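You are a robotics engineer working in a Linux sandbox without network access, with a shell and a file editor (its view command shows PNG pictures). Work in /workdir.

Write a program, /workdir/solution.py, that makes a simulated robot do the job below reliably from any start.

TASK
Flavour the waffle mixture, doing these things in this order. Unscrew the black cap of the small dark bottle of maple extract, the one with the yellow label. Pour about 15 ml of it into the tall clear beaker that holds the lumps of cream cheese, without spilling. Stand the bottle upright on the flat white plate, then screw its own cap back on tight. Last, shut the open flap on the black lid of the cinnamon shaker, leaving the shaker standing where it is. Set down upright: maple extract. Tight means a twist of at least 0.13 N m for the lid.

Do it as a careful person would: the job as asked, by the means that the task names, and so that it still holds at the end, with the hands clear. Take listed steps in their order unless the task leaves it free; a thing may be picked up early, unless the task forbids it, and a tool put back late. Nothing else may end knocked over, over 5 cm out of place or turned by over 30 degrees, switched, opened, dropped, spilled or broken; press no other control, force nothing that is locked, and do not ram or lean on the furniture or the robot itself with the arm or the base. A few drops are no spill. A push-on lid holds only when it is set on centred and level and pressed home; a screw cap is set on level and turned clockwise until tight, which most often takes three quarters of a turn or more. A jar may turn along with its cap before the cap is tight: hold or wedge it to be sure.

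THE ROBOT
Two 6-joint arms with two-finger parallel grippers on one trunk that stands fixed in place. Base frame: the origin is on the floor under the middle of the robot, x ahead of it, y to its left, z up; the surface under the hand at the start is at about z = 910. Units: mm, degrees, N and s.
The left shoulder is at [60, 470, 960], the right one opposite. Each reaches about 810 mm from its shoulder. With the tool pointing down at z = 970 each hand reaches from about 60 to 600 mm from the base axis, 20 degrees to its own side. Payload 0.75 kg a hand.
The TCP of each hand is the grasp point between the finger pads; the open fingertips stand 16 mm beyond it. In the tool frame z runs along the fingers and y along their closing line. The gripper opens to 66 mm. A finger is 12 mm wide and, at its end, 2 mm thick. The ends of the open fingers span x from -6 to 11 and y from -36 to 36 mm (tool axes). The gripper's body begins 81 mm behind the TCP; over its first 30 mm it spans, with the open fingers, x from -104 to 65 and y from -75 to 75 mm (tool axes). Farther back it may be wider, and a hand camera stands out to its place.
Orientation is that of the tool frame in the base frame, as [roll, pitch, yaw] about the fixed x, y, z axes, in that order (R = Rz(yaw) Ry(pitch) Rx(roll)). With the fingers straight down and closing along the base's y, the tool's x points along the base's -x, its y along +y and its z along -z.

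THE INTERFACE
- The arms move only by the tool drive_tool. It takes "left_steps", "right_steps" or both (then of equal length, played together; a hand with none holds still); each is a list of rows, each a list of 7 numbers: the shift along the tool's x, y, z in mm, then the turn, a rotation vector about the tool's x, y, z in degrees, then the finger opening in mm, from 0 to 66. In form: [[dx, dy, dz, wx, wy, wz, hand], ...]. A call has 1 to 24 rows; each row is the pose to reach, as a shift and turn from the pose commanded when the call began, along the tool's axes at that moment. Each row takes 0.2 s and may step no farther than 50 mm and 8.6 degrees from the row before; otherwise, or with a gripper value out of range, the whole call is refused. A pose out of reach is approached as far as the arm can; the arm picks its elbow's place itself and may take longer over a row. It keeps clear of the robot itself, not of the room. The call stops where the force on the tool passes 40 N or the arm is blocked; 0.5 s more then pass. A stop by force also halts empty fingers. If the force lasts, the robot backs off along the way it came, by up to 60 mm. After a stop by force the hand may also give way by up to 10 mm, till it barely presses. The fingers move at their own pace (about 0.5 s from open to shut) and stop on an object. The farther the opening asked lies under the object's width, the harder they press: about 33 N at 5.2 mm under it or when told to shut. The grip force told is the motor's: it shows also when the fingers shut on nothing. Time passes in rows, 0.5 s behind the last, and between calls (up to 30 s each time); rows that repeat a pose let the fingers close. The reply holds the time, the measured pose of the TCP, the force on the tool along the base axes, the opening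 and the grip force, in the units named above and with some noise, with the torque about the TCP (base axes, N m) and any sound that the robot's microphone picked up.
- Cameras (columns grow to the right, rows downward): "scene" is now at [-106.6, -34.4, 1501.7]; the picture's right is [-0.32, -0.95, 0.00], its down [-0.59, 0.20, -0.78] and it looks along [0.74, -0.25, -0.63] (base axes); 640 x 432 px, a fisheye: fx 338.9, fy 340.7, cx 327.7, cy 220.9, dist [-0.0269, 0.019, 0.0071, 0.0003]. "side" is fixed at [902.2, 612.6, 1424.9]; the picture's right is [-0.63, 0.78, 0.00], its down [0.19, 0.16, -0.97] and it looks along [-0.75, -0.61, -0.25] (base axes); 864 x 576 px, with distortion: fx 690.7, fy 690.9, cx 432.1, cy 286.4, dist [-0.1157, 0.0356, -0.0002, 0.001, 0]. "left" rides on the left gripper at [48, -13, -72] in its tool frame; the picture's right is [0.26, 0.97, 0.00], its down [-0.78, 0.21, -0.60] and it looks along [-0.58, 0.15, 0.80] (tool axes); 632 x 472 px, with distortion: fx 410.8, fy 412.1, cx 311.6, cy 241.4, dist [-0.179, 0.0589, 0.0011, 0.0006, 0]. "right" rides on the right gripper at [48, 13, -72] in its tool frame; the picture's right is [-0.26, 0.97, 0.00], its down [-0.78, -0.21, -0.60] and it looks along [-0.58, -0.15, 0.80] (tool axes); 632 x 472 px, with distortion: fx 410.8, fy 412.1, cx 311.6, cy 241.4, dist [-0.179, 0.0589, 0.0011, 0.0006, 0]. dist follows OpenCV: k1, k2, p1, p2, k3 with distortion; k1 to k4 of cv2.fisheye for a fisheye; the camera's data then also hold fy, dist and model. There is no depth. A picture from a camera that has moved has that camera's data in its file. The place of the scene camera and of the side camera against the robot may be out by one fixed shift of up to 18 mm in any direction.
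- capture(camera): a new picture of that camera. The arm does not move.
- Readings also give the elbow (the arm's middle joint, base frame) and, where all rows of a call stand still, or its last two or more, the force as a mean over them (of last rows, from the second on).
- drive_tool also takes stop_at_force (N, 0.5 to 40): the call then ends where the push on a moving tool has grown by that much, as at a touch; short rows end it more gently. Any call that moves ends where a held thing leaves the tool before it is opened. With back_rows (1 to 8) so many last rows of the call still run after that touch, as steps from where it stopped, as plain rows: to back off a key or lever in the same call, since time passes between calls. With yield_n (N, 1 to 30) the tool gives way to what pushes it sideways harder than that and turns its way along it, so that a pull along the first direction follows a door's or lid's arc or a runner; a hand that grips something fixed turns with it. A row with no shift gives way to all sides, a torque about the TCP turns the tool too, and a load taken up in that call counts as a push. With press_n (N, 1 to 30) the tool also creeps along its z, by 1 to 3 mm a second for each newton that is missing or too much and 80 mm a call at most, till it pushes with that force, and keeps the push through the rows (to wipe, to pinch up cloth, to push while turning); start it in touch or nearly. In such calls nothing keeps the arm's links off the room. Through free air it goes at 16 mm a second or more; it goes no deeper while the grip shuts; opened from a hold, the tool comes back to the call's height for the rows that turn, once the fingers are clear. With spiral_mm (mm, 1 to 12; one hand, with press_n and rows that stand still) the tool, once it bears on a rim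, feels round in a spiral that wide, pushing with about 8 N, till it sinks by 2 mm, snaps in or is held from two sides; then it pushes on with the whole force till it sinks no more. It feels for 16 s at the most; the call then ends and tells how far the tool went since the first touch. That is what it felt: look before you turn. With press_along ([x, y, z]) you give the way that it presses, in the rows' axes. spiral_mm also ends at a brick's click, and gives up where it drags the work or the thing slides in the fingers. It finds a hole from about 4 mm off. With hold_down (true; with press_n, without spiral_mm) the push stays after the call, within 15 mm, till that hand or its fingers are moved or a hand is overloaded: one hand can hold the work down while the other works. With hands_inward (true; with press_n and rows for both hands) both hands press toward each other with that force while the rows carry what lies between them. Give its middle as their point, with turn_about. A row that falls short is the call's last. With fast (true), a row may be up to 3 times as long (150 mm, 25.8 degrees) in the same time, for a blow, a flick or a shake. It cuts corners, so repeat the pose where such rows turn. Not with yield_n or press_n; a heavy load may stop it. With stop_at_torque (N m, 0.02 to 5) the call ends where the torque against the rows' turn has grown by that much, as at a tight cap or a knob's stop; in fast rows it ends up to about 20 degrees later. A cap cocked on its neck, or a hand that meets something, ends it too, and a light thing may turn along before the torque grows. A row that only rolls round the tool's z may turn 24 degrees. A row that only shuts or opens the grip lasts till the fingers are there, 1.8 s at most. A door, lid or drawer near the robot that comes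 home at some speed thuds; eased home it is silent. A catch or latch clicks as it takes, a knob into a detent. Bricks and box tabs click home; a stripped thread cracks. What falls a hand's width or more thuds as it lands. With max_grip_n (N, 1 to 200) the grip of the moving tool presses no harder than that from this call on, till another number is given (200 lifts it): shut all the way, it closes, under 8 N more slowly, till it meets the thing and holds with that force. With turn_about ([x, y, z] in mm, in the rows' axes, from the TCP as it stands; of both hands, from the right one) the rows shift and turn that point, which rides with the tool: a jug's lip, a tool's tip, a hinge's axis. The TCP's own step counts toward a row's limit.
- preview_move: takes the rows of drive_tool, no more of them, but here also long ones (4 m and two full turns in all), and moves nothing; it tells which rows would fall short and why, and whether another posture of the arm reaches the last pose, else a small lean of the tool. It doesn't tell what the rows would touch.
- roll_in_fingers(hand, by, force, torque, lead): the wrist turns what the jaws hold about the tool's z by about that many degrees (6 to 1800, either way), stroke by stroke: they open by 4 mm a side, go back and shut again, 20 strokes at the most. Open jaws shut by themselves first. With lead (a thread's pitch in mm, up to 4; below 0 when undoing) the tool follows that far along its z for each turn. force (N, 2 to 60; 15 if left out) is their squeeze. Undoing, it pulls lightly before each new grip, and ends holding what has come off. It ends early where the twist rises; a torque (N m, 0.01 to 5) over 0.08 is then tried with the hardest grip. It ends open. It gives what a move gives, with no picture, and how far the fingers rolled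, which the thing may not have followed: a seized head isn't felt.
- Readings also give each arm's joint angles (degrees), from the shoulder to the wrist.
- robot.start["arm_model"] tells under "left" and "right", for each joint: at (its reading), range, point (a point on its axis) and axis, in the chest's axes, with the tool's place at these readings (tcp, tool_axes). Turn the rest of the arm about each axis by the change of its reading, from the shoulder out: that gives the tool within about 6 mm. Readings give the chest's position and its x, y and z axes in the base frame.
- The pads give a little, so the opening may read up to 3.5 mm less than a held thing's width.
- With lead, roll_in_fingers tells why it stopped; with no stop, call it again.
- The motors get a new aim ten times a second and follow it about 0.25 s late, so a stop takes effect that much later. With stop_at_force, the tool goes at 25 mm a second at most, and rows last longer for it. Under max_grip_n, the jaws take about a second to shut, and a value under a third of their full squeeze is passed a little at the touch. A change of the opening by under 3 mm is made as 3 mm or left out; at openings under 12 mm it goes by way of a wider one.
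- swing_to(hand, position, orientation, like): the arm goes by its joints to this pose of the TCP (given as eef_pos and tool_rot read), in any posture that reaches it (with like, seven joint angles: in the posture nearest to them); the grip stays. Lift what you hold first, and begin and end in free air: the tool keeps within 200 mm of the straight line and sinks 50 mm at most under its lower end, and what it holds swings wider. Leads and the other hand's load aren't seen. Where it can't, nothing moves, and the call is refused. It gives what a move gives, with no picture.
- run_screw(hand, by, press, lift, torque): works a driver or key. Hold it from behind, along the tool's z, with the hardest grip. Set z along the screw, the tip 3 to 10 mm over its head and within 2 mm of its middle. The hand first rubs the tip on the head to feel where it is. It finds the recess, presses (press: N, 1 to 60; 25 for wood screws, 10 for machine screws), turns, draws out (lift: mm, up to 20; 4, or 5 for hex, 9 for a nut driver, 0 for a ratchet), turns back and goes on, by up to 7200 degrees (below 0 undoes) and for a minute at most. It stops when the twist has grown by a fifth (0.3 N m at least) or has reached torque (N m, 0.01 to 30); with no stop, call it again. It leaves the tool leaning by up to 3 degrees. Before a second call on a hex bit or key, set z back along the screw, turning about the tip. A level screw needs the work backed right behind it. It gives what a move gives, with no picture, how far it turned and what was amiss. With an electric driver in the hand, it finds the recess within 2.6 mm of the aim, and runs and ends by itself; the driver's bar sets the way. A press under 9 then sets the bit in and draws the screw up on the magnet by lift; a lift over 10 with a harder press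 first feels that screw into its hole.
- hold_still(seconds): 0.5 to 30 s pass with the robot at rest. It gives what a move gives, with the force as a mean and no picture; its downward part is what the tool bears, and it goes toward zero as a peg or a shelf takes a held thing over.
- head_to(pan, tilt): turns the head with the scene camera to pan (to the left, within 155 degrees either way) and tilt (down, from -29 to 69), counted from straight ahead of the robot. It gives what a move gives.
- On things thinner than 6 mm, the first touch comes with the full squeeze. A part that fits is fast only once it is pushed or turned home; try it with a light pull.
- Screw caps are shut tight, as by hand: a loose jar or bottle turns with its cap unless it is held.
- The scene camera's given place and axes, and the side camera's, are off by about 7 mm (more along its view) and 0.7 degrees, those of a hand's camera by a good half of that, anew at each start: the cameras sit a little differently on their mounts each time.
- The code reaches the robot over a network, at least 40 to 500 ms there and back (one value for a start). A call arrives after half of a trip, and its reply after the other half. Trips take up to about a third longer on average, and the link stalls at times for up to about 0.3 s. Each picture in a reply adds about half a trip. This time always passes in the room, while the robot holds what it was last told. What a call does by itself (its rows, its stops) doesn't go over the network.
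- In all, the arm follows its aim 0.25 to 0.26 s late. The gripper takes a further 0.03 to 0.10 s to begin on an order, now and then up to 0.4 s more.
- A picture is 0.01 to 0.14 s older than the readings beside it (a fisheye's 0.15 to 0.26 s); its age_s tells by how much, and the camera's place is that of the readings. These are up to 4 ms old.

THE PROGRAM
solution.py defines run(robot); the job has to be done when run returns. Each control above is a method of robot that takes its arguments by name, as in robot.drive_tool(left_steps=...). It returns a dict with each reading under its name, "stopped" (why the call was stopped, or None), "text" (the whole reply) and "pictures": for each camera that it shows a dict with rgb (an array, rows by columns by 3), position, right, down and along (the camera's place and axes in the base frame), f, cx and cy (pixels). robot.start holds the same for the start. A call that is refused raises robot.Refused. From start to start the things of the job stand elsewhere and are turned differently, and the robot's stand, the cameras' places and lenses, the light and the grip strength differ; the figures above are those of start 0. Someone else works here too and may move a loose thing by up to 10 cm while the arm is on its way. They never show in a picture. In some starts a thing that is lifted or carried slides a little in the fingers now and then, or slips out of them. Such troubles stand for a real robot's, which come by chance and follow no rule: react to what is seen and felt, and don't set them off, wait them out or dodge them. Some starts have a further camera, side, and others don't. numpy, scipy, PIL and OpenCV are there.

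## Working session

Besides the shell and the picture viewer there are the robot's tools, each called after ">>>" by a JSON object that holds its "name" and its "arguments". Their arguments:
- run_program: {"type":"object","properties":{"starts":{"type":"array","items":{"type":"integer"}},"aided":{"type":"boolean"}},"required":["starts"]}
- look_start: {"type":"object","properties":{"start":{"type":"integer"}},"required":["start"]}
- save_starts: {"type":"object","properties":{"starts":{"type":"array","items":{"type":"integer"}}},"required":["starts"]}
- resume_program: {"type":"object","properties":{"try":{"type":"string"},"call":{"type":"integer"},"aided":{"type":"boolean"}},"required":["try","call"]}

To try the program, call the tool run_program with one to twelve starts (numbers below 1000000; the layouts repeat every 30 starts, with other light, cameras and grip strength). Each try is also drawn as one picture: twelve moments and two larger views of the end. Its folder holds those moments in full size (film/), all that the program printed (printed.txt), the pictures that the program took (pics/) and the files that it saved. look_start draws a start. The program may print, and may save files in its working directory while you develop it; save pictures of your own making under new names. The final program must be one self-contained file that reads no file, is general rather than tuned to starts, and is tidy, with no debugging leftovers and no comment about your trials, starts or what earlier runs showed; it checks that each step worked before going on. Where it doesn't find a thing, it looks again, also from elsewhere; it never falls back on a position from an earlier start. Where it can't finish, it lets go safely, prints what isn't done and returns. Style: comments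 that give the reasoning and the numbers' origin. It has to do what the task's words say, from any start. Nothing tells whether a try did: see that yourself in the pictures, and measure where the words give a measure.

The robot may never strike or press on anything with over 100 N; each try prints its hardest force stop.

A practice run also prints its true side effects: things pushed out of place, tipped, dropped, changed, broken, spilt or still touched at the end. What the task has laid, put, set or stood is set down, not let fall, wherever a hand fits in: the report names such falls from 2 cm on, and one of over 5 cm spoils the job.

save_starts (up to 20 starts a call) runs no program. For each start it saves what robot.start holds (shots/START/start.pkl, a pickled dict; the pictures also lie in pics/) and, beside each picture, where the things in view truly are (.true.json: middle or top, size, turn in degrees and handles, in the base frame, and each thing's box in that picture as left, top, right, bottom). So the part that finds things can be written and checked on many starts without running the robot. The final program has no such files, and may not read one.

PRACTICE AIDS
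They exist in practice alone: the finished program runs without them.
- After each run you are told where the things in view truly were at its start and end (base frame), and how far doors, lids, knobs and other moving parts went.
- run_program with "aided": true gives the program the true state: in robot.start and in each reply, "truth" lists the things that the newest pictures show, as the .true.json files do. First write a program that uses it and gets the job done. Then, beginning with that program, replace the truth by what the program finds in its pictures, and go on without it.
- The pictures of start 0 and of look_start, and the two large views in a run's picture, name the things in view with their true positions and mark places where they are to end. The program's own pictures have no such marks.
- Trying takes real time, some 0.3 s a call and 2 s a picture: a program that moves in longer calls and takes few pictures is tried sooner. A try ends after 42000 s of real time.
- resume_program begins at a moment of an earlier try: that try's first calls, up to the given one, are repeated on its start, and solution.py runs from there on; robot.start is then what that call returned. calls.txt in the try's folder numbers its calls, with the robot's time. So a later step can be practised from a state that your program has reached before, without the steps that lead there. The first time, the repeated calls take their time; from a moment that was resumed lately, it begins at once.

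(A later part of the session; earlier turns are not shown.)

View /workdir/m1.png

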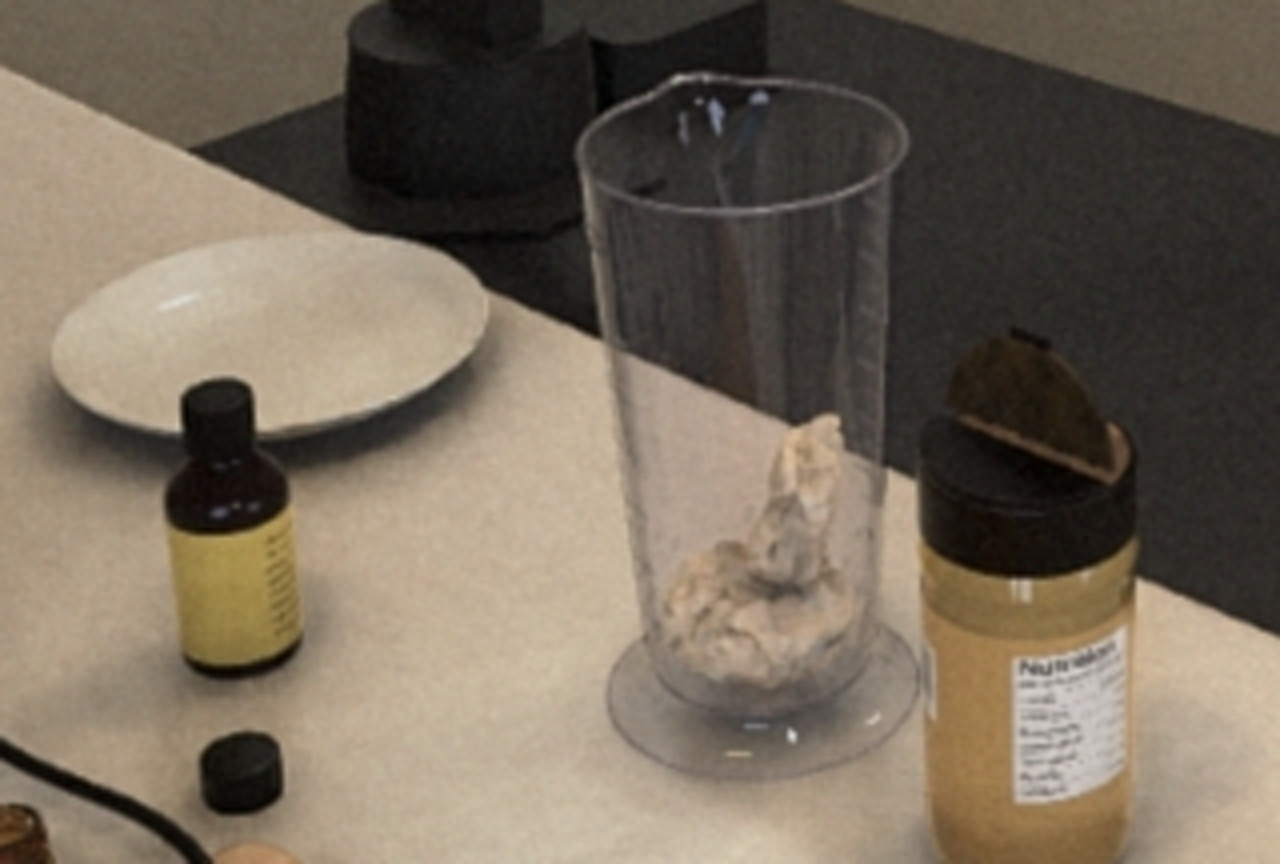

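```bash
cd /workdir; python3 -c "
import json,pickle
for s in (2,4,16):
    for t in json.load(open(f'shots/{s}/pics/000_scene.true.json'))['things']:
        if t['name'] in ('lid','maple extract bottle','cream cheese lump','left gadget drawer'): print(s,t)
for s in range(20):
    st=pickle.load(open(f'shots/{s}/start.pkl','rb'))
    p=st['pictures']
    print(s,p['side']['position'],p['side']['along'],p['side']['f'],p['scene']['f'],p['left']['f'],st['left_eef_pos'],st['chest position'])
import cv2,numpy as np
ims=[cv2.resize(cv2.imread(f'shots/{s}/pics/000_side.png'),None,fx=.6,fy=.6,interpolation=cv2.INTER_AREA) for s in range(1,13)]
cv2.imwrite('m1.png',np.vstack([np.hstack(ims[i*3:i*3+3]) for i in range(4)]))
"
```

```text
2 {'name': 'maple extract bottle', 'centre': [265.0, -144.0, 955.0], 'size': [40.0, 40.0, 91.0], 'yaw': -91.0, 'tilt': 0, 'foot_top_z': [910.0, 1001.0], 'box': [350, 230, 371, 263]}
2 {'name': 'lid', 'centre': [265.0, -144.0, 995.0], 'size': [23.0, 23.0, 18.0], 'yaw': -91.0, 'tilt': 0, 'foot_top_z': [986.0, 1004.0], 'box': [356, 221, 370, 236]}
4 {'name': 'maple extract bottle', 'centre': [296.0, -269.0, 955.0], 'size': [40.0, 40.0, 91.0], 'yaw': 83.0, 'tilt': 0, 'foot_top_z': [910.0, 1001.0], 'box': [422, 319, 447, 352]}
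4 {'name': 'lid', 'centre': [296.0, -269.0, 995.0], 'size': [23.0, 23.0, 18.0], 'yaw': 83.0, 'tilt': 0, 'foot_top_z': [986.0, 1004.0], 'box': [433, 313, 446, 328]}
4 {'name': 'left gadget drawer', 'centre': [447.0, -343.0, 758.0], 'handles': [[231.0, -343.0, 778.0]], 'moves': 'slides', 'axis': [-1.0, 0.0, 0.0], 'now': 0.0, 'shut_open': [0.0, 360.0], 'box': [367, 354, 521, 405]}
16 {'name': 'maple extract bottle', 'centre': [457.0, -51.0, 955.0], 'size': [40.0, 40.0, 91.0], 'yaw': -75.0, 'tilt': 0, 'foot_top_z': [910.0, 1001.0], 'box': [401, 157, 423, 188]}
16 {'name': 'cream cheese lump', 'centre': [412.0, 197.0, 939.0], 'corners': [[440.0, 181.0, 940.0], [428.0, 225.0, 939.0], [385.0, 215.0, 942.0], [392.0, 171.0, 936.0]], 'top_z': 955.0, 'box': [286, 161, 316, 183]}
0 [ 902.2  612.6 1424.9] [-0.7535 -0.6088 -0.2481] 690.7 338.9 410.8 [300.6, 470.2, 1157.8] [0.0, -0.3, 959.9]
1 [1375.4  805.  1576.3] [-0.7639 -0.5841 -0.2744] 690.7 338.9 410.8 [299.9, 469.7, 1158.0] [0.2, -0.0, 960.2]
2 [ 956.8  479.3 1561.9] [-0.7931 -0.4683 -0.3896] 666.7 338.9 410.8 [300.9, 470.2, 1158.0] [0.2, 0.0, 960.0]
3 [-160.8  643.6 1543.1] [ 0.6349 -0.6617 -0.3988] 678.9 338.9 410.8 [300.6, 470.6, 1158.7] [0.1, 0.1, 960.0]
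4 [ 900.7  689.2 1516.6] [-0.6653 -0.6804 -0.3071] 690.7 338.9 410.8 [300.6, 469.8, 1158.3] [-0.0, 0.0, 959.9]
5 [ 991.5  555.7 1436.9] [-0.8092 -0.5394 -0.233 ] 678.8 338.9 410.8 [300.2, 469.7, 1158.2] [0.1, -0.0, 960.2]
6 [-460.1 -554.5 1343. ] [ 0.7996  0.567  -0.198 ] 656.9 338.9 410.8 [300.6, 469.9, 1158.2] [-0.1, -0.0, 960.0]
7 [1075.8  490.2 1499.5] [-0.8395 -0.459  -0.2908] 674.5 338.9 410.8 [300.4, 469.7, 1158.1] [0.0, -0.1, 960.1]
8 [-362.6  566.9 1391.3] [ 0.7215 -0.6593 -0.2116] 690.7 338.9 410.8 [300.6, 469.9, 1158.0] [-0.0, 0.0, 960.1]
9 [ 952.6  705.9 1511.1] [-0.6669 -0.6811 -0.3022] 690.7 338.9 410.8 [300.4, 470.5, 1158.2] [-0.0, 0.1, 960.0]
10 [1251.   792.5 1465.5] [-0.7727 -0.6006 -0.2057] 690.7 338.9 410.8 [300.7, 469.7, 1157.8] [-0.0, 0.1, 959.9]
11 [-213.3  545.1 1475.7] [ 0.7569 -0.5749 -0.3108] 672.8 338.9 410.8 [300.3, 470.0, 1157.9] [-0.1, -0.1, 960.0]
12 [ 417.8 -893.2 1471.4] [-0.0518  0.9024 -0.4279] 488.6 338.9 410.8 [300.1, 469.9, 1158.1] [-0.0, 0.0, 960.0]
13 [1264.   739.8 1640.9] [-0.7686 -0.5521 -0.3231] 690.7 338.9 410.8 [300.3, 469.6, 1158.0] [-0.2, 0.1, 959.9]
14 [1129.1  438.2 1517.1] [-0.8523 -0.4191 -0.3129] 641.1 338.9 410.8 [300.6, 469.7, 1157.8] [-0.0, -0.0, 959.9]
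15 [1145.5  576.1 1429. ] [-0.8039 -0.553  -0.219 ] 648.5 338.9 410.8 [300.1, 470.4, 1157.8] [-0.1, 0.0, 959.9]
16 [ 808.8  718.1 1444.7] [-0.6044 -0.7371 -0.3023] 645.7 338.9 410.8 [300.5, 469.8, 1157.9] [-0.0, 0.1, 960.1]
17 [1165.2  352.8 1567.6] [-0.8621 -0.3456 -0.3706] 626.6 338.9 410.8 [300.4, 469.9, 1158.1] [0.1, 0.1, 960.0]
18 [ -983.9 -1082.9  1642.2] [ 0.7605  0.5913 -0.2685] 690.7 338.9 410.8 [299.9, 469.8, 1158.4] [-0.1, -0.0, 960.0]
19 [ 726.8  780.5 1504.4] [-0.4519 -0.7962 -0.4024] 628.0 338.9 410.8 [300.6, 469.6, 1157.5] [-0.0, -0.0, 959.9]
```

View /workdir/m1.png

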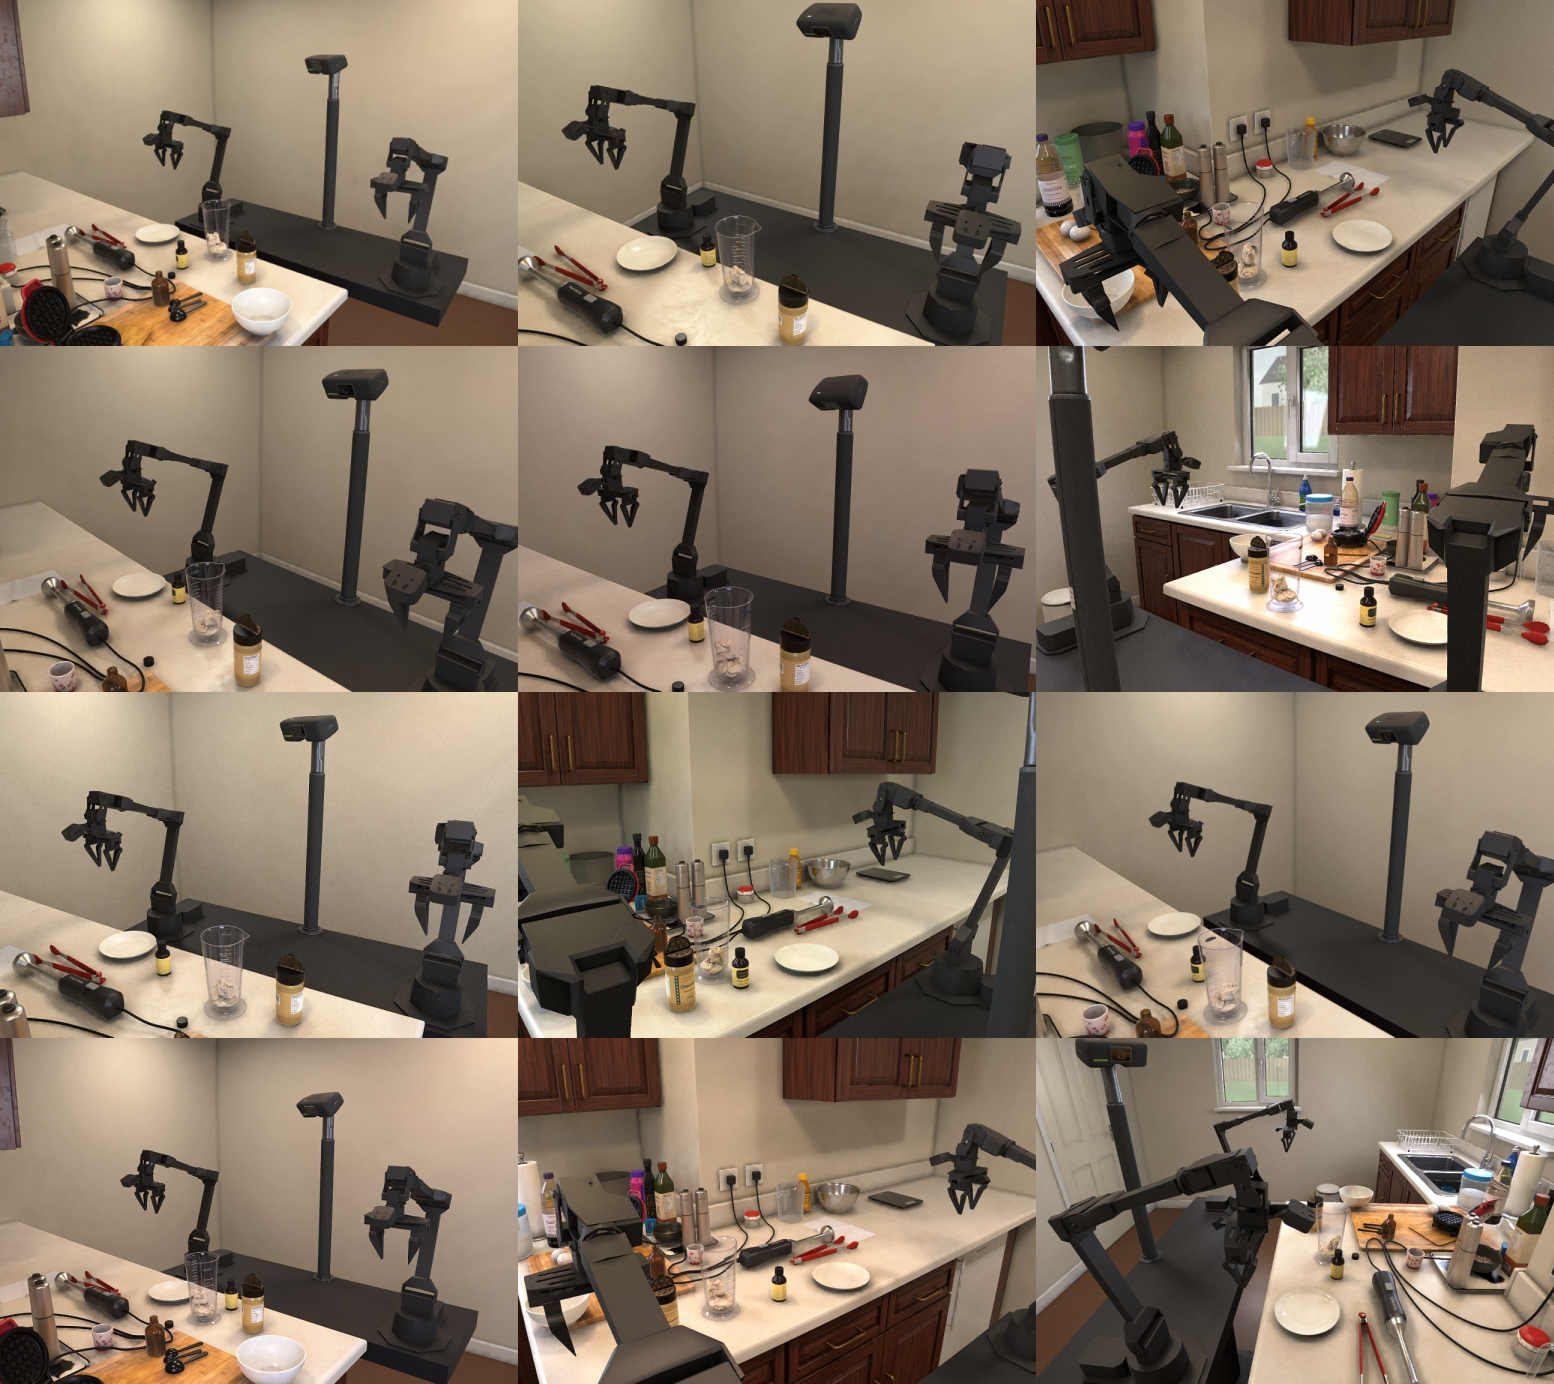

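```bash
mkdir -p /workdir/dev; cd /workdir; cat > dev/lib0.py <<'E'
import math, time, pickle
import numpy as np, cv2
from scipy.spatial.transform import Rotation as Rot
np.set_printoptions(precision=1, suppress=True, linewidth=160)
UP=np.array([0,0,1.])
def unit(v):
    v=np.asarray(v,float); return v/np.linalg.norm(v)
def rot(axis,deg): return Rot.from_rotvec(unit(axis)*math.radians(deg)).as_matrix()
def rv(R): return np.degrees(Rot.from_matrix(R).as_rotvec())
def tool_R(az,pitch,roll=0):
    """fingers point toward azimuth az, pitch below the horizon; roll 0: camera underneath / on the robot's side"""
    a,p=math.radians(az),math.radians(pitch)
    z=np.array([math.cos(a)*math.cos(p),math.sin(a)*math.cos(p),-math.sin(p)])
    y=np.array([-math.sin(a),math.cos(a),0])
    return np.column_stack([np.cross(y,z),y,z])@rot(UP,roll)
SH={'left':np.array([60,470,960.]),'right':np.array([60,-470,960.])}
def azim(side,p): return math.degrees(math.atan2(p[1]-SH[side][1],p[0]-SH[side][0]))
LOG=[]
class Bot:
    def __init__(s,robot):
        s.r=robot; s.last=robot.start; s.truth={}; s.note(robot.start,'start')
        s.cmd={h:s.pose(h) for h in SH}
        s.gap={h:(66. if s.last[h+'_grip_force']<3 else 0.) for h in SH}
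    def note(s,r,what):
        s.last=r
        for t in r.get('truth',[]) or []: s.truth[t['name']]=t
        LOG.append((what,{k:(v if k!='pictures' else {c:{a:b for a,b in p.items() if a!='rgb'} for c,p in v.items()}) for k,v in r.items()}))
        return r
    def call(s,name,**kw):
        return s.note(getattr(s.r,name)(**kw),name)
    def pose(s,h):
        return np.array(s.last[h+'_eef_pos'],float),Rot.from_euler('xyz',s.last[h+'_tool_rot'],degrees=True).as_matrix()
    def cmd_to(s,h,p,R=None,gap=None,v=40,w=8,tail=0,**kw):
        p0,R0=s.cmd[h]; R=R0 if R is None else R
        if gap is not None: s.gap[h]=gap
        d=np.asarray(p,float)-p0; r=rv(R0.T@R)
        n=max(1,math.ceil(np.linalg.norm(d)/v),math.ceil(np.linalg.norm(r)/w))
        ps=[(p0+d*k/n,R0@Rot.from_rotvec(np.radians(r*k/n)).as_matrix()) for k in range(1,n+1)]
        ps+=[ps[-1]]*tail
        return s.path(h,ps,**kw)
    def path(s,h,ps,**kw):
        for i in range(0,len(ps),24):
            p0,R0=s.cmd[h]
            rows=[[*map(float,R0.T@(p-p0)),*map(float,rv(R0.T@R)),float(s.gap[h])] for p,R in ps[i:i+24]]
            off=p0-s.pose(h)[0]
            r=s.call('drive_tool',**{h+'_steps':rows},**kw)
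            s.cmd[h]=ps[i:i+24][-1]
            if r['stopped']:
                print('STOP',r['stopped']); s.cmd[h]=s.pose(h); break
        return r
    def go(s,h,p,R=None,gap=None,it=2,tol=1.0,**kw):
        p=np.asarray(p,float)
        pm,Rm=s.pose(h); pc,Rc=s.cmd[h]
        if R is None: R=Rm
        r=s.cmd_to(h,p+(pc-pm),(Rc@Rm.T)@R,gap,**kw)
        for _ in range(it):
            pm,Rm=s.pose(h); pc,Rc=s.cmd[h]
            if r['stopped'] or (np.linalg.norm(pm-p)<tol and np.linalg.norm(rv(R@Rm.T))<.6): break
            r=s.cmd_to(h,p+(pc-pm),R@Rm.T@Rc)
        return r
    def show(s,h,tag=''):
        r=s.last; p,R=s.pose(h); pc,Rc=s.cmd[h]
        print(tag,'t',r['clock'],h,p,'cmd-meas',pc-p,rv(Rc@R.T),'F',r[h+'_force'],'T',r[h+'_wrist_torque'],'gap',r[h+'_finger_gap'],r[h+'_grip_force'],'q',r[h+'_joint angles'])
    def tr(s,*names):
        for n in names: print('   ',s.truth.get(n))
def dump(): pickle.dump(LOG,open('log.pkl','wb'))
E
cat > dev/e1.py <<'E'
def run(robot):
    b=Bot(robot); h='right'
    print([k for k in robot.start])
    B=np.array(b.truth['maple extract bottle']['centre'])
    t=time.time()
    r=b.cmd_to(h,[300,-400,1160]); print(time.time()-t, r['text'], list(r['pictures']))
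    t=time.time()
    r=b.call('capture',camera='right'); print(time.time()-t, r['text'], list(r['pictures']))
    az=azim(h,B); u=np.array([math.cos(math.radians(az)),math.sin(math.radians(az)),0])
    R=tool_R(az,90)
    b.go(h,B-u*170+UP*180,R); b.show(h); b.call('capture',camera='right')
    R=tool_R(az,60)
    b.go(h,B-u*120+UP*110,R); b.show(h); b.call('capture',camera='right')
    R=tool_R(az,45)
    b.go(h,B-u*70+UP*20,R); b.show(h); b.call('capture',camera='right')
    b.go(h,B-u*35,R); b.show(h); b.call('capture',camera='right')
    b.go(h,B-UP*5,R); b.show(h); b.call('capture',camera='right')
    b.call('capture',camera='side')
    b.tr('maple extract bottle','lid')
    dump()
E
cat dev/lib0.py dev/e1.py > solution.py
```

```text
(no output)
```

>>> {"name": "run_program", "arguments": {"starts": [5], "aided": true}}

```text
start 5: the program crashed; ended at 2 s after 2 calls; force stops 0; side effects: none; picture: runs/002_start5/film.png
truly, at the start (base frame, mm): maple extract bottle middle [349.0, -127.0, 955.0], turned -50.0 degrees; mixing beaker middle [424.0, 46.0, 1005.0], turned -7.0 degrees; side plate middle [327.0, -289.0, 920.0], turned -146.0 degrees; cinnamon shaker flap middle [379.0, 180.0, 1055.0], turned to 88.0 degrees (shut 0.0, open 110.0); tongs middle [514.0, -431.0, 925.0], turned -90.0 degrees; cinnamon shaker cap middle [380.0, 180.0, 1029.0], turned -90.0 degrees; cereal bowl middle [564.0, 377.0, 962.0], turned -90.0 degrees; cinnamon shaker middle [380.0, 180.0, 972.0], turned -90.0 degrees; lid middle [349.0, -127.0, 995.0], turned -50.0 degrees; stick blender middle [575.0, -341.0, 940.0], turned -90.0 degrees; blender button middle [575.0, -232.0, 969.0], slid to -0.0 (shut 0.0, open 3.0)
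truly, at the end (base frame, mm): maple extract bottle middle [349.0, -127.0, 955.0], turned -50.0 degrees; mixing beaker middle [424.0, 46.0, 1005.0], turned -7.0 degrees; side plate middle [327.0, -289.0, 920.0], turned -146.0 degrees; cinnamon shaker flap middle [379.0, 180.0, 1055.0], turned to 88.0 degrees (shut 0.0, open 110.0); lid middle [349.0, -127.0, 995.0], turned -50.0 degrees; tongs middle [514.0, -431.0, 925.0], turned -90.0 degrees; cinnamon shaker cap middle [380.0, 180.0, 1029.0], turned -90.0 degrees; cereal bowl middle [564.0, 377.0, 962.0], turned -90.0 degrees; cinnamon shaker middle [380.0, 180.0, 972.0], turned -90.0 degrees; blender button middle [575.0, -232.0, 969.0], slid to -0.0 (shut 0.0, open 3.0); stick blender middle [575.0, -341.0, 940.0], turned -90.0 degrees; left gadget drawer middle [447.0, -293.0, 758.0], slid to 0.0 (shut 0.0, open 360.0)
truly, parts that move: cinnamon shaker flap turns from 0 (shut) to 110 (open) degrees: 88 at the start, 88 to 88 on the way, 88 at the end; blender button slides from 0 (shut) to 3 (open) mm: -0 at the start, -0 to -0 on the way, -0 at the end; left gadget drawer slides from 0 (shut) to 360 (open) mm: 0 at the start, 0 to 0 on the way, 0 at the end
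['stopped', 'text', 'clock', 'left_eef_pos', 'left_tool_rot', 'left_force', 'left_wrist_torque', 'left_finger_gap', 'left_grip_force', 'left_joint angles', 'left_elbow', 'right_eef_pos', 'right_tool_rot', 'right_force', 'right_wrist_torque', 'right_finger_gap', 'right_grip_force', 'right_joint angles', 'right_elbow', 'chest position', 'chest axes', 'head pan, tilt', 'truth', 'pictures', 'arm_model']
0.839911937713623 clock: 1.3
left_eef_pos: [300.2, 469.9, 1158.2]
left_tool_rot: [-179.9, -0.4, -179.8]
left_force: [-0.6, -1.0, -1.6]
left_wrist_torque: [0.08, -0.34, 0.07]
left_finger_gap: 66.0
left_grip_force: 0.0
left_joint angles: [-0.1, -19.2, 0.0, 90.8, 0.1, 108.9, 0.1]
left_elbow: [17.2, 469.8, 1263.0]
right_eef_pos: [298.7, -402.5, 1160.1]
right_tool_rot: [179.8, -0.2, 179.8]
right_force: [-8.7, -2.8, -12.2]
right_wrist_torque: [0.09, -0.3, 0.05]
right_finger_gap: 66.0
right_grip_force: 0.1
right_joint angles: [15.6, -17.9, 0.0, 89.3, 0.3, 108.9, 15.8]
right_elbow: [25.9, -479.9, 1264.0]
right joints allow a turn about the tool's z of: [150.0, -190.0]
chest position: [0.1, -0.0, 960.2]
chest axes: [[1.0, 0.0, 0.0], [0.0, 1.0, 0.0], [0.0, 0.0, 1.0]]
head pan, tilt: [-19.0, 62.9] []
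0.8040869235992432 taken ['right']
Traceback (most recent call last):
  File "solution.py", line 77, in run
    b.go(h,B-u*170+UP*180,R); b.show(h); b.call('capture',camera='right')
    ~~~~^^^^^^^^^^^^^^^^^^^^
  File "solution.py", line 53, in go
    pm,Rm=s.pose(h); pc,Rc=s.cmd[h]
          ~~~~~~^^^
  File "solution.py", line 32, in pose
    return np.array(s.last[h+'_eef_pos'],float),Rot.from_euler('xyz',s.last[h+'_tool_rot'],degrees=True).as_matrix()
                    ~~~~~~^^^^^^^^^^^^^^
KeyError: 'right_eef_pos'
```

```bash
cd /workdir; sed -i "s/        s.last=r$/        if 'clock' in r: s.last=r/" dev/lib0.py; sed -i '/^    print(\[k for k/d; s/print(time.time()-t, r\[.text.\], list(r\[.pictures.\]))/print(list(r) if len(r)<8 else "")/' dev/e1.py; cat dev/lib0.py dev/e1.py > solution.py; ls runs/002_start5 runs/002_start5/*/ | head -40
```

```text
runs/002_start5:
calls.txt
film
film.png
pics
printed.txt
solution.py

runs/002_start5/film/:
00_0s.png
01_0s.png
02_0s.png
03_0s.png
04_0s.png
05_0s.png
06_2s.png
07_2s.png
08_2s.png
09_2s.png
10_2s.png
11_2s.png

runs/002_start5/pics/:
000_left.json
000_left.png
000_right.json
000_right.png
000_scene.json
000_scene.png
000_side.json
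000_side.png
002_right.json
002_right.png
```

>>> {"name": "run_program", "arguments": {"starts": [5], "aided": true}}

```text
start 5: the program ran to its end; ended at 26 s after 23 calls; force stops 0; side effects: none; picture: runs/003_start5/film.png
truly, at the start (base frame, mm): maple extract bottle middle [349.0, -127.0, 955.0], turned -50.0 degrees; mixing beaker middle [424.0, 46.0, 1005.0], turned -7.0 degrees; side plate middle [327.0, -289.0, 920.0], turned -146.0 degrees; cinnamon shaker flap middle [379.0, 180.0, 1055.0], turned to 88.0 degrees (shut 0.0, open 110.0); tongs middle [514.0, -431.0, 925.0], turned -90.0 degrees; cinnamon shaker cap middle [380.0, 180.0, 1029.0], turned -90.0 degrees; cereal bowl middle [564.0, 377.0, 962.0], turned -90.0 degrees; cinnamon shaker middle [380.0, 180.0, 972.0], turned -90.0 degrees; lid middle [349.0, -127.0, 995.0], turned -50.0 degrees; stick blender middle [575.0, -341.0, 940.0], turned -90.0 degrees; blender button middle [575.0, -232.0, 969.0], slid to -0.0 (shut 0.0, open 3.0)
truly, at the end (base frame, mm): maple extract bottle middle [349.0, -127.0, 955.0], turned -50.0 degrees; mixing beaker middle [424.0, 46.0, 1005.0], turned -7.0 degrees; side plate middle [327.0, -289.0, 920.0], turned -146.0 degrees; cinnamon shaker flap middle [379.0, 180.0, 1055.0], turned to 88.0 degrees (shut 0.0, open 110.0); lid middle [349.0, -127.0, 995.0], turned -50.0 degrees; cream cheese slice middle [422.0, 31.0, 971.0]; cream cheese lump middle [420.0, 46.0, 939.0]; sweetener bottle cap middle [518.0, -15.0, 917.0], turned -90.0 degrees; blender button middle [575.0, -232.0, 969.0], slid to -0.0 (shut 0.0, open 3.0); stick blender middle [575.0, -341.0, 940.0], turned -90.0 degrees; left gadget drawer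 middle [447.0, -293.0, 758.0], slid to 0.0 (shut 0.0, open 360.0); cinnamon shaker middle [380.0, 180.0, 972.0], turned -90.0 degrees; cinnamon shaker cap middle [380.0, 180.0, 1029.0], turned -90.0 degrees; tongs middle [514.0, -431.0, 925.0], turned -90.0 degrees; cereal bowl middle [564.0, 377.0, 962.0], turned -90.0 degrees; blender cord middle [695.0, -213.0, 931.0]
truly, parts that move: cinnamon shaker flap turns from 0 (shut) to 110 (open) degrees: 88 at the start, 88 to 88 on the way, 88 at the end; blender button slides from 0 (shut) to 3 (open) mm: -0 at the start, -0 to -0 on the way, -0 at the end; left gadget drawer slides from 0 (shut) to 360 (open) mm: 0 at the start, 0 to 0 on the way, 0 at the end

['stopped', 'text', 'taken', 'truth', 'pictures']
 t 7.0 right [ 242.4 -254.5 1134.1] cmd-meas [-2.6 -5.1  2.6] [ 0.6 -0.  -0.2] F [6.8, 9.0, 7.0] T [0.23, -0.31, -0.02] gap 66.0 0.1 q [49.6, -13.1, 0.0, 89.9, 0.2, 103.1, -0.3]
 t 11.6 right [ 271.5 -219.5 1064.5] cmd-meas [-1.6  0.4  3.1] [0.9 0.1 0. ] F [3.4, 2.4, -1.6] T [0.24, -0.15, 0.03] gap 66.0 0.1 q [49.9, -24.9, 0.0, 118.8, -0.1, 55.7, 0.1]
 t 16.4 right [ 302.2 -182.8  970.3] cmd-meas [0.2 3.  3. ] [0.7 0.2 0. ] F [-7.1, -7.8, -3.4] T [0.29, -0.28, 0.03] gap 66.0 0.1 q [49.9, -15.4, 0.0, 135.7, -0.6, 15.6, 0.8]
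 t 20.7 right [ 328.3 -152.2  956.8] cmd-meas [-0.2  1.3  0.2] [ 0.4 -0.2 -0. ] F [0.4, -0.5, 4.3] T [-0.3, 0.26, -0.02] gap 66.0 0.0 q [49.7, -6.5, 0.0, 130.6, 1.8, 10.5, -1.7]
 t 24.8 right [ 348.9 -123.9  951.4] cmd-meas [0.2 1.1 0.9] [ 0.6  0.4 -0.3] F [-2.9, -2.0, 1.0] T [-0.1, 0.02, 0.04] gap 66.0 0.1 q [50.0, 0.1, 0.0, 123.9, 1.6, 10.8, -1.9]
    {'name': 'maple extract bottle', 'centre': [349.0, -127.0, 955.0], 'size': [40.0, 40.0, 91.0], 'yaw': -50.0, 'tilt': 0, 'foot_top_z': [910.0, 1001.0]}
    {'name': 'lid', 'centre': [349.0, -127.0, 995.0], 'size': [23.0, 23.0, 18.0], 'yaw': -50.0, 'tilt': 0, 'foot_top_z': [986.0, 1004.0]}
```

```bash
cd /workdir; cat > dev/tools.py <<'E'
import json,glob,os,cv2,numpy as np,pickle
def load(f):
    f=f[:-4] if f.endswith('.png') else f
    c=json.load(open(f+'.json'))
    for k in ('position','right','down','along','dist'): c[k]=np.array(c[k],float)
    c['rgb']=cv2.imread(f+'.png')[:,:,::-1].copy()
    return c
def proj(c,P):
    P=np.atleast_2d(P)-c['position']; x,y,z=P@c['right'],P@c['down'],P@c['along']
    k=c['dist']
    if c['model']=='fisheye':
        r=np.hypot(x,y); t=np.arctan2(r,z); d=t*(1+k[0]*t**2+k[1]*t**4+k[2]*t**6+k[3]*t**8)/np.maximum(r,1e-9); a,b=x*d,y*d
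    else:
        x,y=x/z,y/z; r=x*x+y*y; g=1+k[0]*r+k[1]*r*r+k[4]*r**3
        a=x*g+2*k[2]*x*y+k[3]*(r+2*x*x); b=y*g+k[2]*(r+2*y*y)+2*k[3]*x*y
    return np.stack([c['f']*a+c['cx'],c['fy']*b+c['cy']],-1)
def circle(c,r,n=48):
    t=np.linspace(0,2*np.pi,n); return np.array(c)+r*np.stack([np.cos(t),np.sin(t),0*t],1)
def draw(im,uv,col=(0,255,0),s=1):
    for p in uv:
        if np.all(np.abs(p)<5000): cv2.circle(im,(int(round((p[0]+.5)*s-.5)),int(round((p[1]+.5)*s-.5))),1 if s>1 else 0,col,-1)
def montage(ims,cols,out='m1.png',scale=1):
    ims=[cv2.resize(i,None,fx=scale,fy=scale,interpolation=cv2.INTER_AREA if scale<1 else cv2.INTER_CUBIC) if scale!=1 else i for i in ims]
    H=max(i.shape[0] for i in ims); W=max(i.shape[1] for i in ims)
    rows=(len(ims)+cols-1)//cols; M=np.zeros((rows*H,cols*W,3),np.uint8)
    for k,i in enumerate(ims): M[k//cols*H:k//cols*H+i.shape[0],k%cols*W:k%cols*W+i.shape[1]]=i
    cv2.imwrite(out,M[:,:,::-1])
def lastrun(k=-1): return sorted(glob.glob('/workdir/runs/*'),key=lambda p:int(os.path.basename(p).split('_')[0]))[k]
def pics(run,cam='*'): return [f for f in sorted(glob.glob(f'{run}/pics/*_{cam}.png'),key=lambda p:int(os.path.basename(p).split('_')[0])) if not os.path.basename(f).startswith('000')]
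def label(im,t):
    im=im.copy(); cv2.putText(im,str(t),(4,16),0,.55,(0,0,0),3); cv2.putText(im,str(t),(4,16),0,.55,(255,255,0),1); return im
E
cat > dev/mont.py <<'E'
import sys; sys.path.insert(0,'/workdir/dev')
from tools import *
run=sys.argv[1]
run=lastrun(int(run)) if run.startswith('-') else glob.glob(f'/workdir/runs/{int(run):03d}_*')[0]
cam=sys.argv[2] if len(sys.argv)>2 else '*'
cols=int(sys.argv[3]) if len(sys.argv)>3 else 3
sc=float(sys.argv[4]) if len(sys.argv)>4 else .7
fs=pics(run,cam)
if len(sys.argv)>5: fs=eval('fs['+sys.argv[5]+']') if ':' in sys.argv[5] else [f for f in fs if int(os.path.basename(f).split('_')[0]) in eval('['+sys.argv[5]+']')]
ims=[]
for f in fs:
    im=load(f)['rgb']; s=sc*632/im.shape[1]
    ims.append(label(cv2.resize(im,None,fx=s,fy=s,interpolation=cv2.INTER_AREA if s<1 else cv2.INTER_CUBIC),os.path.basename(f)[:-4]))
montage(ims,cols,'/workdir/m1.png'); print(run,len(fs))
E
python3 -c "
import sys; sys.path.insert(0,'dev')
from tools import *
ims=[]
for f in pics(lastrun())[1:]:
    c=load(f); im=c['rgb'].copy()
    for z,r in ((910,20),(986,11.5),(1004,11.5)): draw(im,proj(c,circle([349,-127,z],r)))
    for z,r in ((910,50),(1100,50)): draw(im,proj(c,circle([424,46,z],r,200)),(255,0,0))
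    ims.append(im[:472,:632] if 'side' not in f else im[100:572,100:732])
montage(ims,3)
"
```

```text
(no output)
```

View /workdir/m1.png

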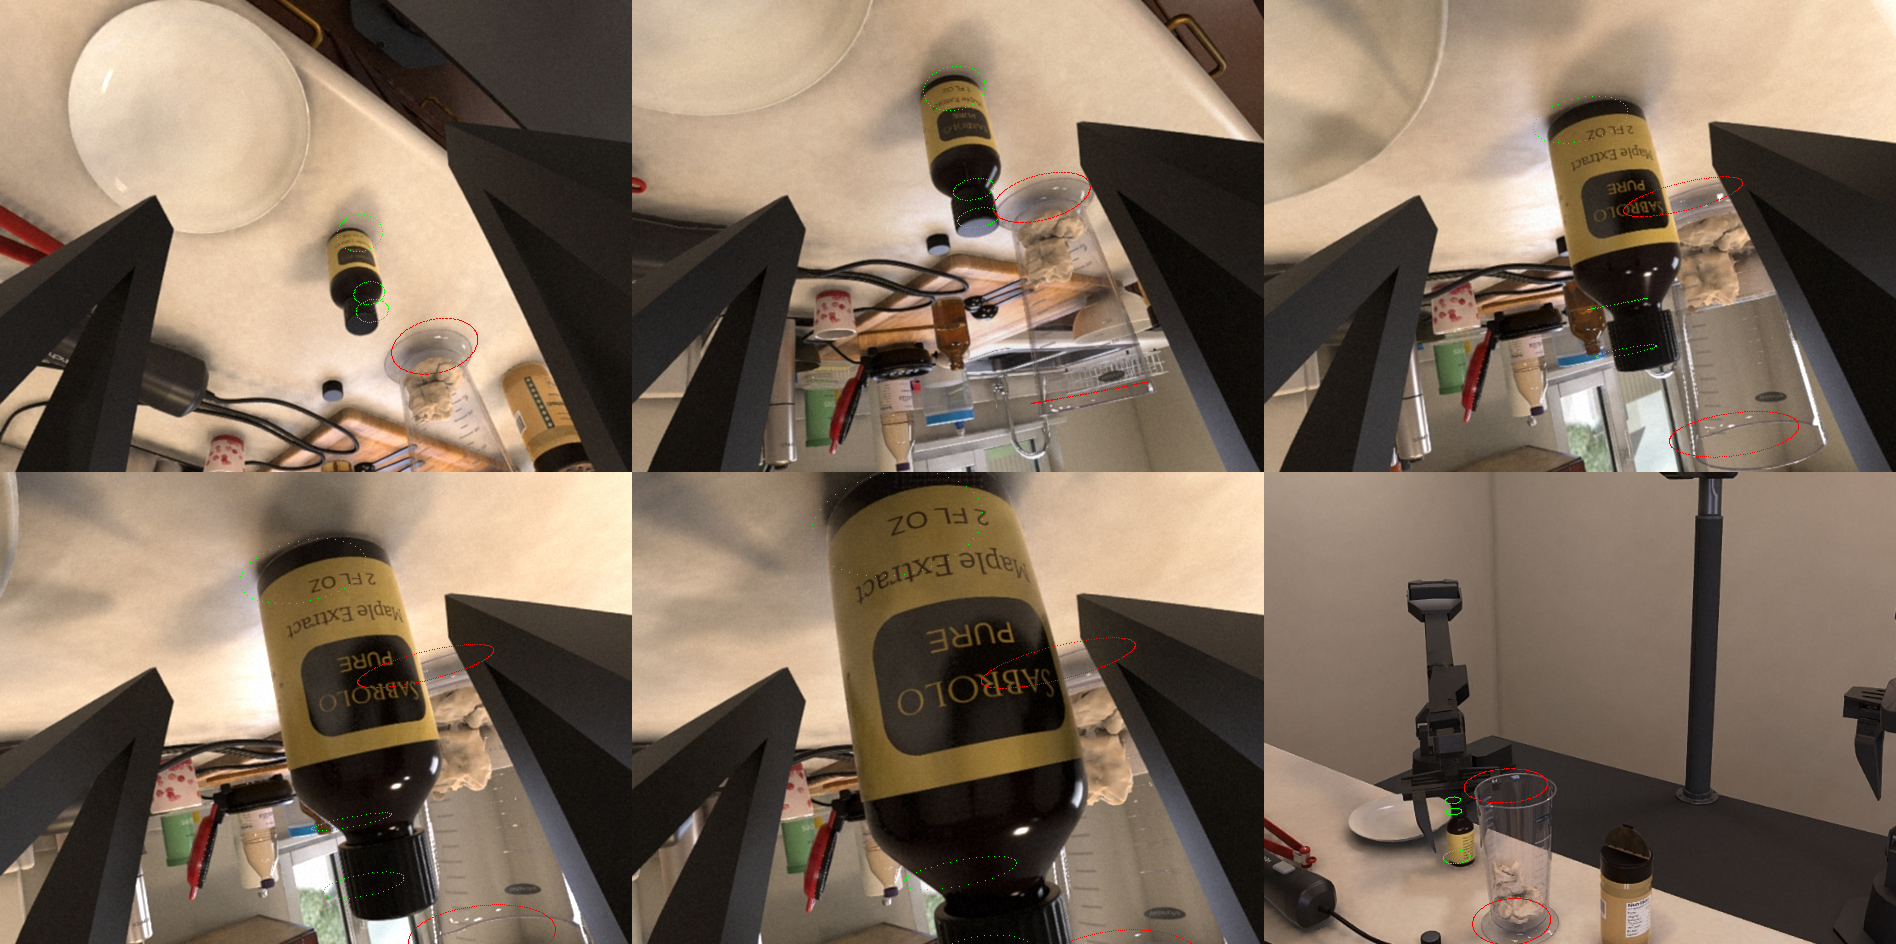

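```bash
cd /workdir; cat > dev/fit0.py <<'E'
def project(c,P):
    P=np.asarray(P)-c['position']; x,y,z=P@c['right'],P@c['down'],P@c['along']
    k=c['dist']
    if c['model']=='fisheye':
        r=np.hypot(x,y); t=np.arctan2(r,z); s=t*t
        d=t*(1+s*(k[0]+s*(k[1]+s*(k[2]+s*k[3]))))/np.maximum(r,1e-9); a,b=x*d,y*d
    else:
        z=np.maximum(z,1e-3); x,y=x/z,y/z; r=np.minimum(x*x+y*y,4); g=1+r*(k[0]+r*(k[1]+r*k[4]))
        a=x*g+2*k[2]*x*y+k[3]*(r+2*x*x); b=y*g+k[2]*(r+2*y*y)+2*k[3]*x*y
    return np.stack([c['f']*a+c['cx'],c['fy']*b+c['cy']],-1)
def sample(img,uv):
    m=np.ascontiguousarray(uv,np.float32).reshape(-1,uv.shape[-2],2)
    return cv2.remap(img,m,None,cv2.INTER_LINEAR,borderMode=cv2.BORDER_CONSTANT,borderValue=float('nan')).reshape(uv.shape[:-1])
def frame(p,a,C):
    e1=unit((C-p)-((C-p)@a)*a); return np.column_stack([e1,np.cross(a,e1),a])
def contour(prof,p,a,C,rings=(),step=2.0):
    """points, tangents, outward dirs, kind"""
    F=frame(p,a,C); D,_,H=(C-p)@F; prof=np.array(prof,float)
    X=[];T=[];N=[];K=[]
    seg=np.diff(prof,axis=0); L=np.linalg.norm(seg,axis=1); nrm=np.stack([seg[:,1],-seg[:,0]],1)/L[:,None]
    def facing(n,r,h,ph): return n[0]*(D*np.cos(ph)-r)+n[1]*(H-h)
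    for i in range(len(seg)):
        if abs(nrm[i,0])>1e-6:
            cs=(nrm[i,0]*prof[i,0]+nrm[i,1]*(prof[i,1]-H))/(nrm[i,0]*D)
            if abs(cs)<1:
                n=max(1,int(L[i]/step))
                for s in (-1,1):
                    sn=s*math.sqrt(1-cs*cs)
                    for t in (np.arange(n)+.5)/n:
                        r,h=prof[i]+t*seg[i]
                        X.append([r*cs,r*sn,h]);T.append([seg[i,0]*cs,seg[i,0]*sn,seg[i,1]]);N.append([nrm[i,0]*cs,nrm[i,0]*sn,nrm[i,1]]);K.append(0)
        if i and seg[i-1,0]*seg[i,1]-seg[i-1,1]*seg[i,0]>0:
            r,h=prof[i]; m=nrm[i-1]+nrm[i]
            for ph in np.arange(0,2*np.pi,step/r):
                if facing(nrm[i-1],r,h,ph)*facing(nrm[i],r,h,ph)<0:
                    cs,sn=math.cos(ph),math.sin(ph)
                    X.append([r*cs,r*sn,h]);T.append([-sn,cs,0]);N.append([m[0]*cs,m[0]*sn,m[1]]);K.append(0)
    for r,h,s in rings:
        for ph in np.arange(-1.1,1.1,step/r):
            cs,sn=math.cos(ph),math.sin(ph)
            X.append([r*cs,r*sn,h]);T.append([-sn,cs,0]);N.append([0,0,s]);K.append(1)
    X,T,N,K=map(np.array,(X,T,N,K))
    d=np.array([D,0,H])-X; d/=np.linalg.norm(d,axis=1)[:,None]
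    Q=X[:,None]+d[:,None]*np.arange(2,90,1.5)[None,:,None]
    hs=prof[:,1]+np.arange(len(prof))*1e-6
    vis=~(np.hypot(Q[...,0],Q[...,1])<np.interp(Q[...,2],hs,prof[:,0],left=0,right=0)-.25).any(1)
    return p+X[vis]@F.T,T[vis]@F.T,N[vis]@F.T,K[vis]
def normals2d(c,X,T,N):
    uv=project(c,X); t=project(c,X+.05*T/np.linalg.norm(T,axis=1)[:,None])-uv
    n=np.stack([-t[:,1],t[:,0]],1); n/=np.linalg.norm(n,axis=1)[:,None]+1e-12
    n*=np.sign(((project(c,X+.05*N)-uv)*n).sum(1))[:,None]
    return uv,n
def feats(c):
    g=cv2.GaussianBlur(c['rgb'].astype(np.float32),(0,0),.8)
    return [np.sqrt(g[...,2]+10),-np.sqrt((g[...,0]+g[...,1])/2+10)]
def edges(Fs,uv,n,K,L):
    s=np.arange(-L-1,L+1.1,.5); P=uv[:,None]+n[:,None]*s[None,:,None]
    V=np.where(K[:,None]==0,sample(Fs[0],P),sample(Fs[1],P))
    G=np.nan_to_num(V[:,4:]-V[:,:-4]); s=s[2:-2]
    j=np.clip(np.argmax(G*np.exp(-.5*(s/(L*.9))**2),1),1,len(s)-2); i=np.arange(len(j))
    a,b,c_=G[i,j-1],G[i,j],G[i,j+1]
    off=np.clip(.5*(a-c_)/np.minimum(a-2*b+c_,-1e-6),-1,1)
    return s[j]+.5*off,b
def fit(c,prof,p,a,rings=(),Ls=(30,20,12,8,5,3,3),sig_a=4,sig_p=30,mask=None):
    Fs=feats(c); p=np.array(p,float); a=unit(a); p0,a0=p.copy(),a.copy()
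    if mask is not None: Fs=[np.where(mask,np.nan,f).astype(np.float32) for f in Fs]
    for L in Ls:
        X,T,N,K=contour(prof,p,a,c['position'],rings); uv,n=normals2d(c,X,T,N)
        d,g=edges(Fs,uv,n,K,L); F=frame(p,a,c['position'])
        J=[((project(c,X+e*.1)-uv)*n).sum(1)/.1 for e in np.eye(3)]
        J+=[((project(c,X+np.outer((X-p)@a,e)*.001-np.outer((X-p)@e,a)*.001)-uv)*n).sum(1)/.001 for e in F.T[:2]]
        J=np.array(J).T; w0=np.clip(g/1.0,0,1)*(g>.3); x=np.zeros(5)
        P=np.diag([1/sig_p]*3+[1/math.radians(sig_a)]*2)*3; xp=np.r_[p0-p,(a0-a)@F[:,:2]]
        for k in range(8):
            r=d-J@x; w=w0/(1+(r/max(.7,L/2**(k/2+1)))**2)
            x=np.linalg.solve(J.T@(J*w[:,None])+P@P,J.T@(w*d)+P@P@xp)
        p=p+x[:3]; a=unit(a+F[:,:2]@x[3:])
    r=d-J@x
    return p,a,float(np.mean((np.abs(r)<1.5)&(g>.3))),(uv,n,d,g,X,K)
BOTTLE=[(0,0),(18,0),(20,2),(20,58),(19,63),(16,68),(11,73),(9.5,74),(9.5,76),(11.5,76),(11.5,94),(0,94)]
RINGS=[(20,6,-1),(20,53,1)]
E
cat > dev/t1.py <<'E'
import sys; sys.path.insert(0,'dev')
from tools import *
exec(open('dev/lib0.py').read()); exec(open('dev/fit0.py').read())
ims=[]
for f in pics('runs/003_start5','right')[1:]:
    c=load(f); im=cv2.resize(c['rgb'],None,fx=2,fy=2,interpolation=cv2.INTER_CUBIC)
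    p,a,q,(uv,n,d,g,X,K)=fit(c,BOTTLE,[349,-127,915],UP,RINGS,Ls=(40,30,20,12,8,8,5,5))
    print(p,a*57.3,q)
    draw(im,uv,s=2); draw(im,(uv+n*d[:,None])[g>.3],(255,0,0),s=2)
    ims.append(im[:,300:1000])
montage(ims[2:],3)
E
python3 dev/t1.py
```

```text
[ 364. -128.  911.] [-0.3  2.1 57.3] 0.8701923076923077
[ 351.8 -129.7  914.9] [-0.1  2.  57.3] 0.8373205741626795
[ 340.2 -128.1  915.4] [ 1.3  2.4 57.2] 0.7015706806282722
[ 339.2 -128.6  915. ] [ 0.8  1.8 57.3] 0.7357512953367875
[ 339.8 -128.5  915.3] [-0.5  0.3 57.3] 0.4896907216494845
```

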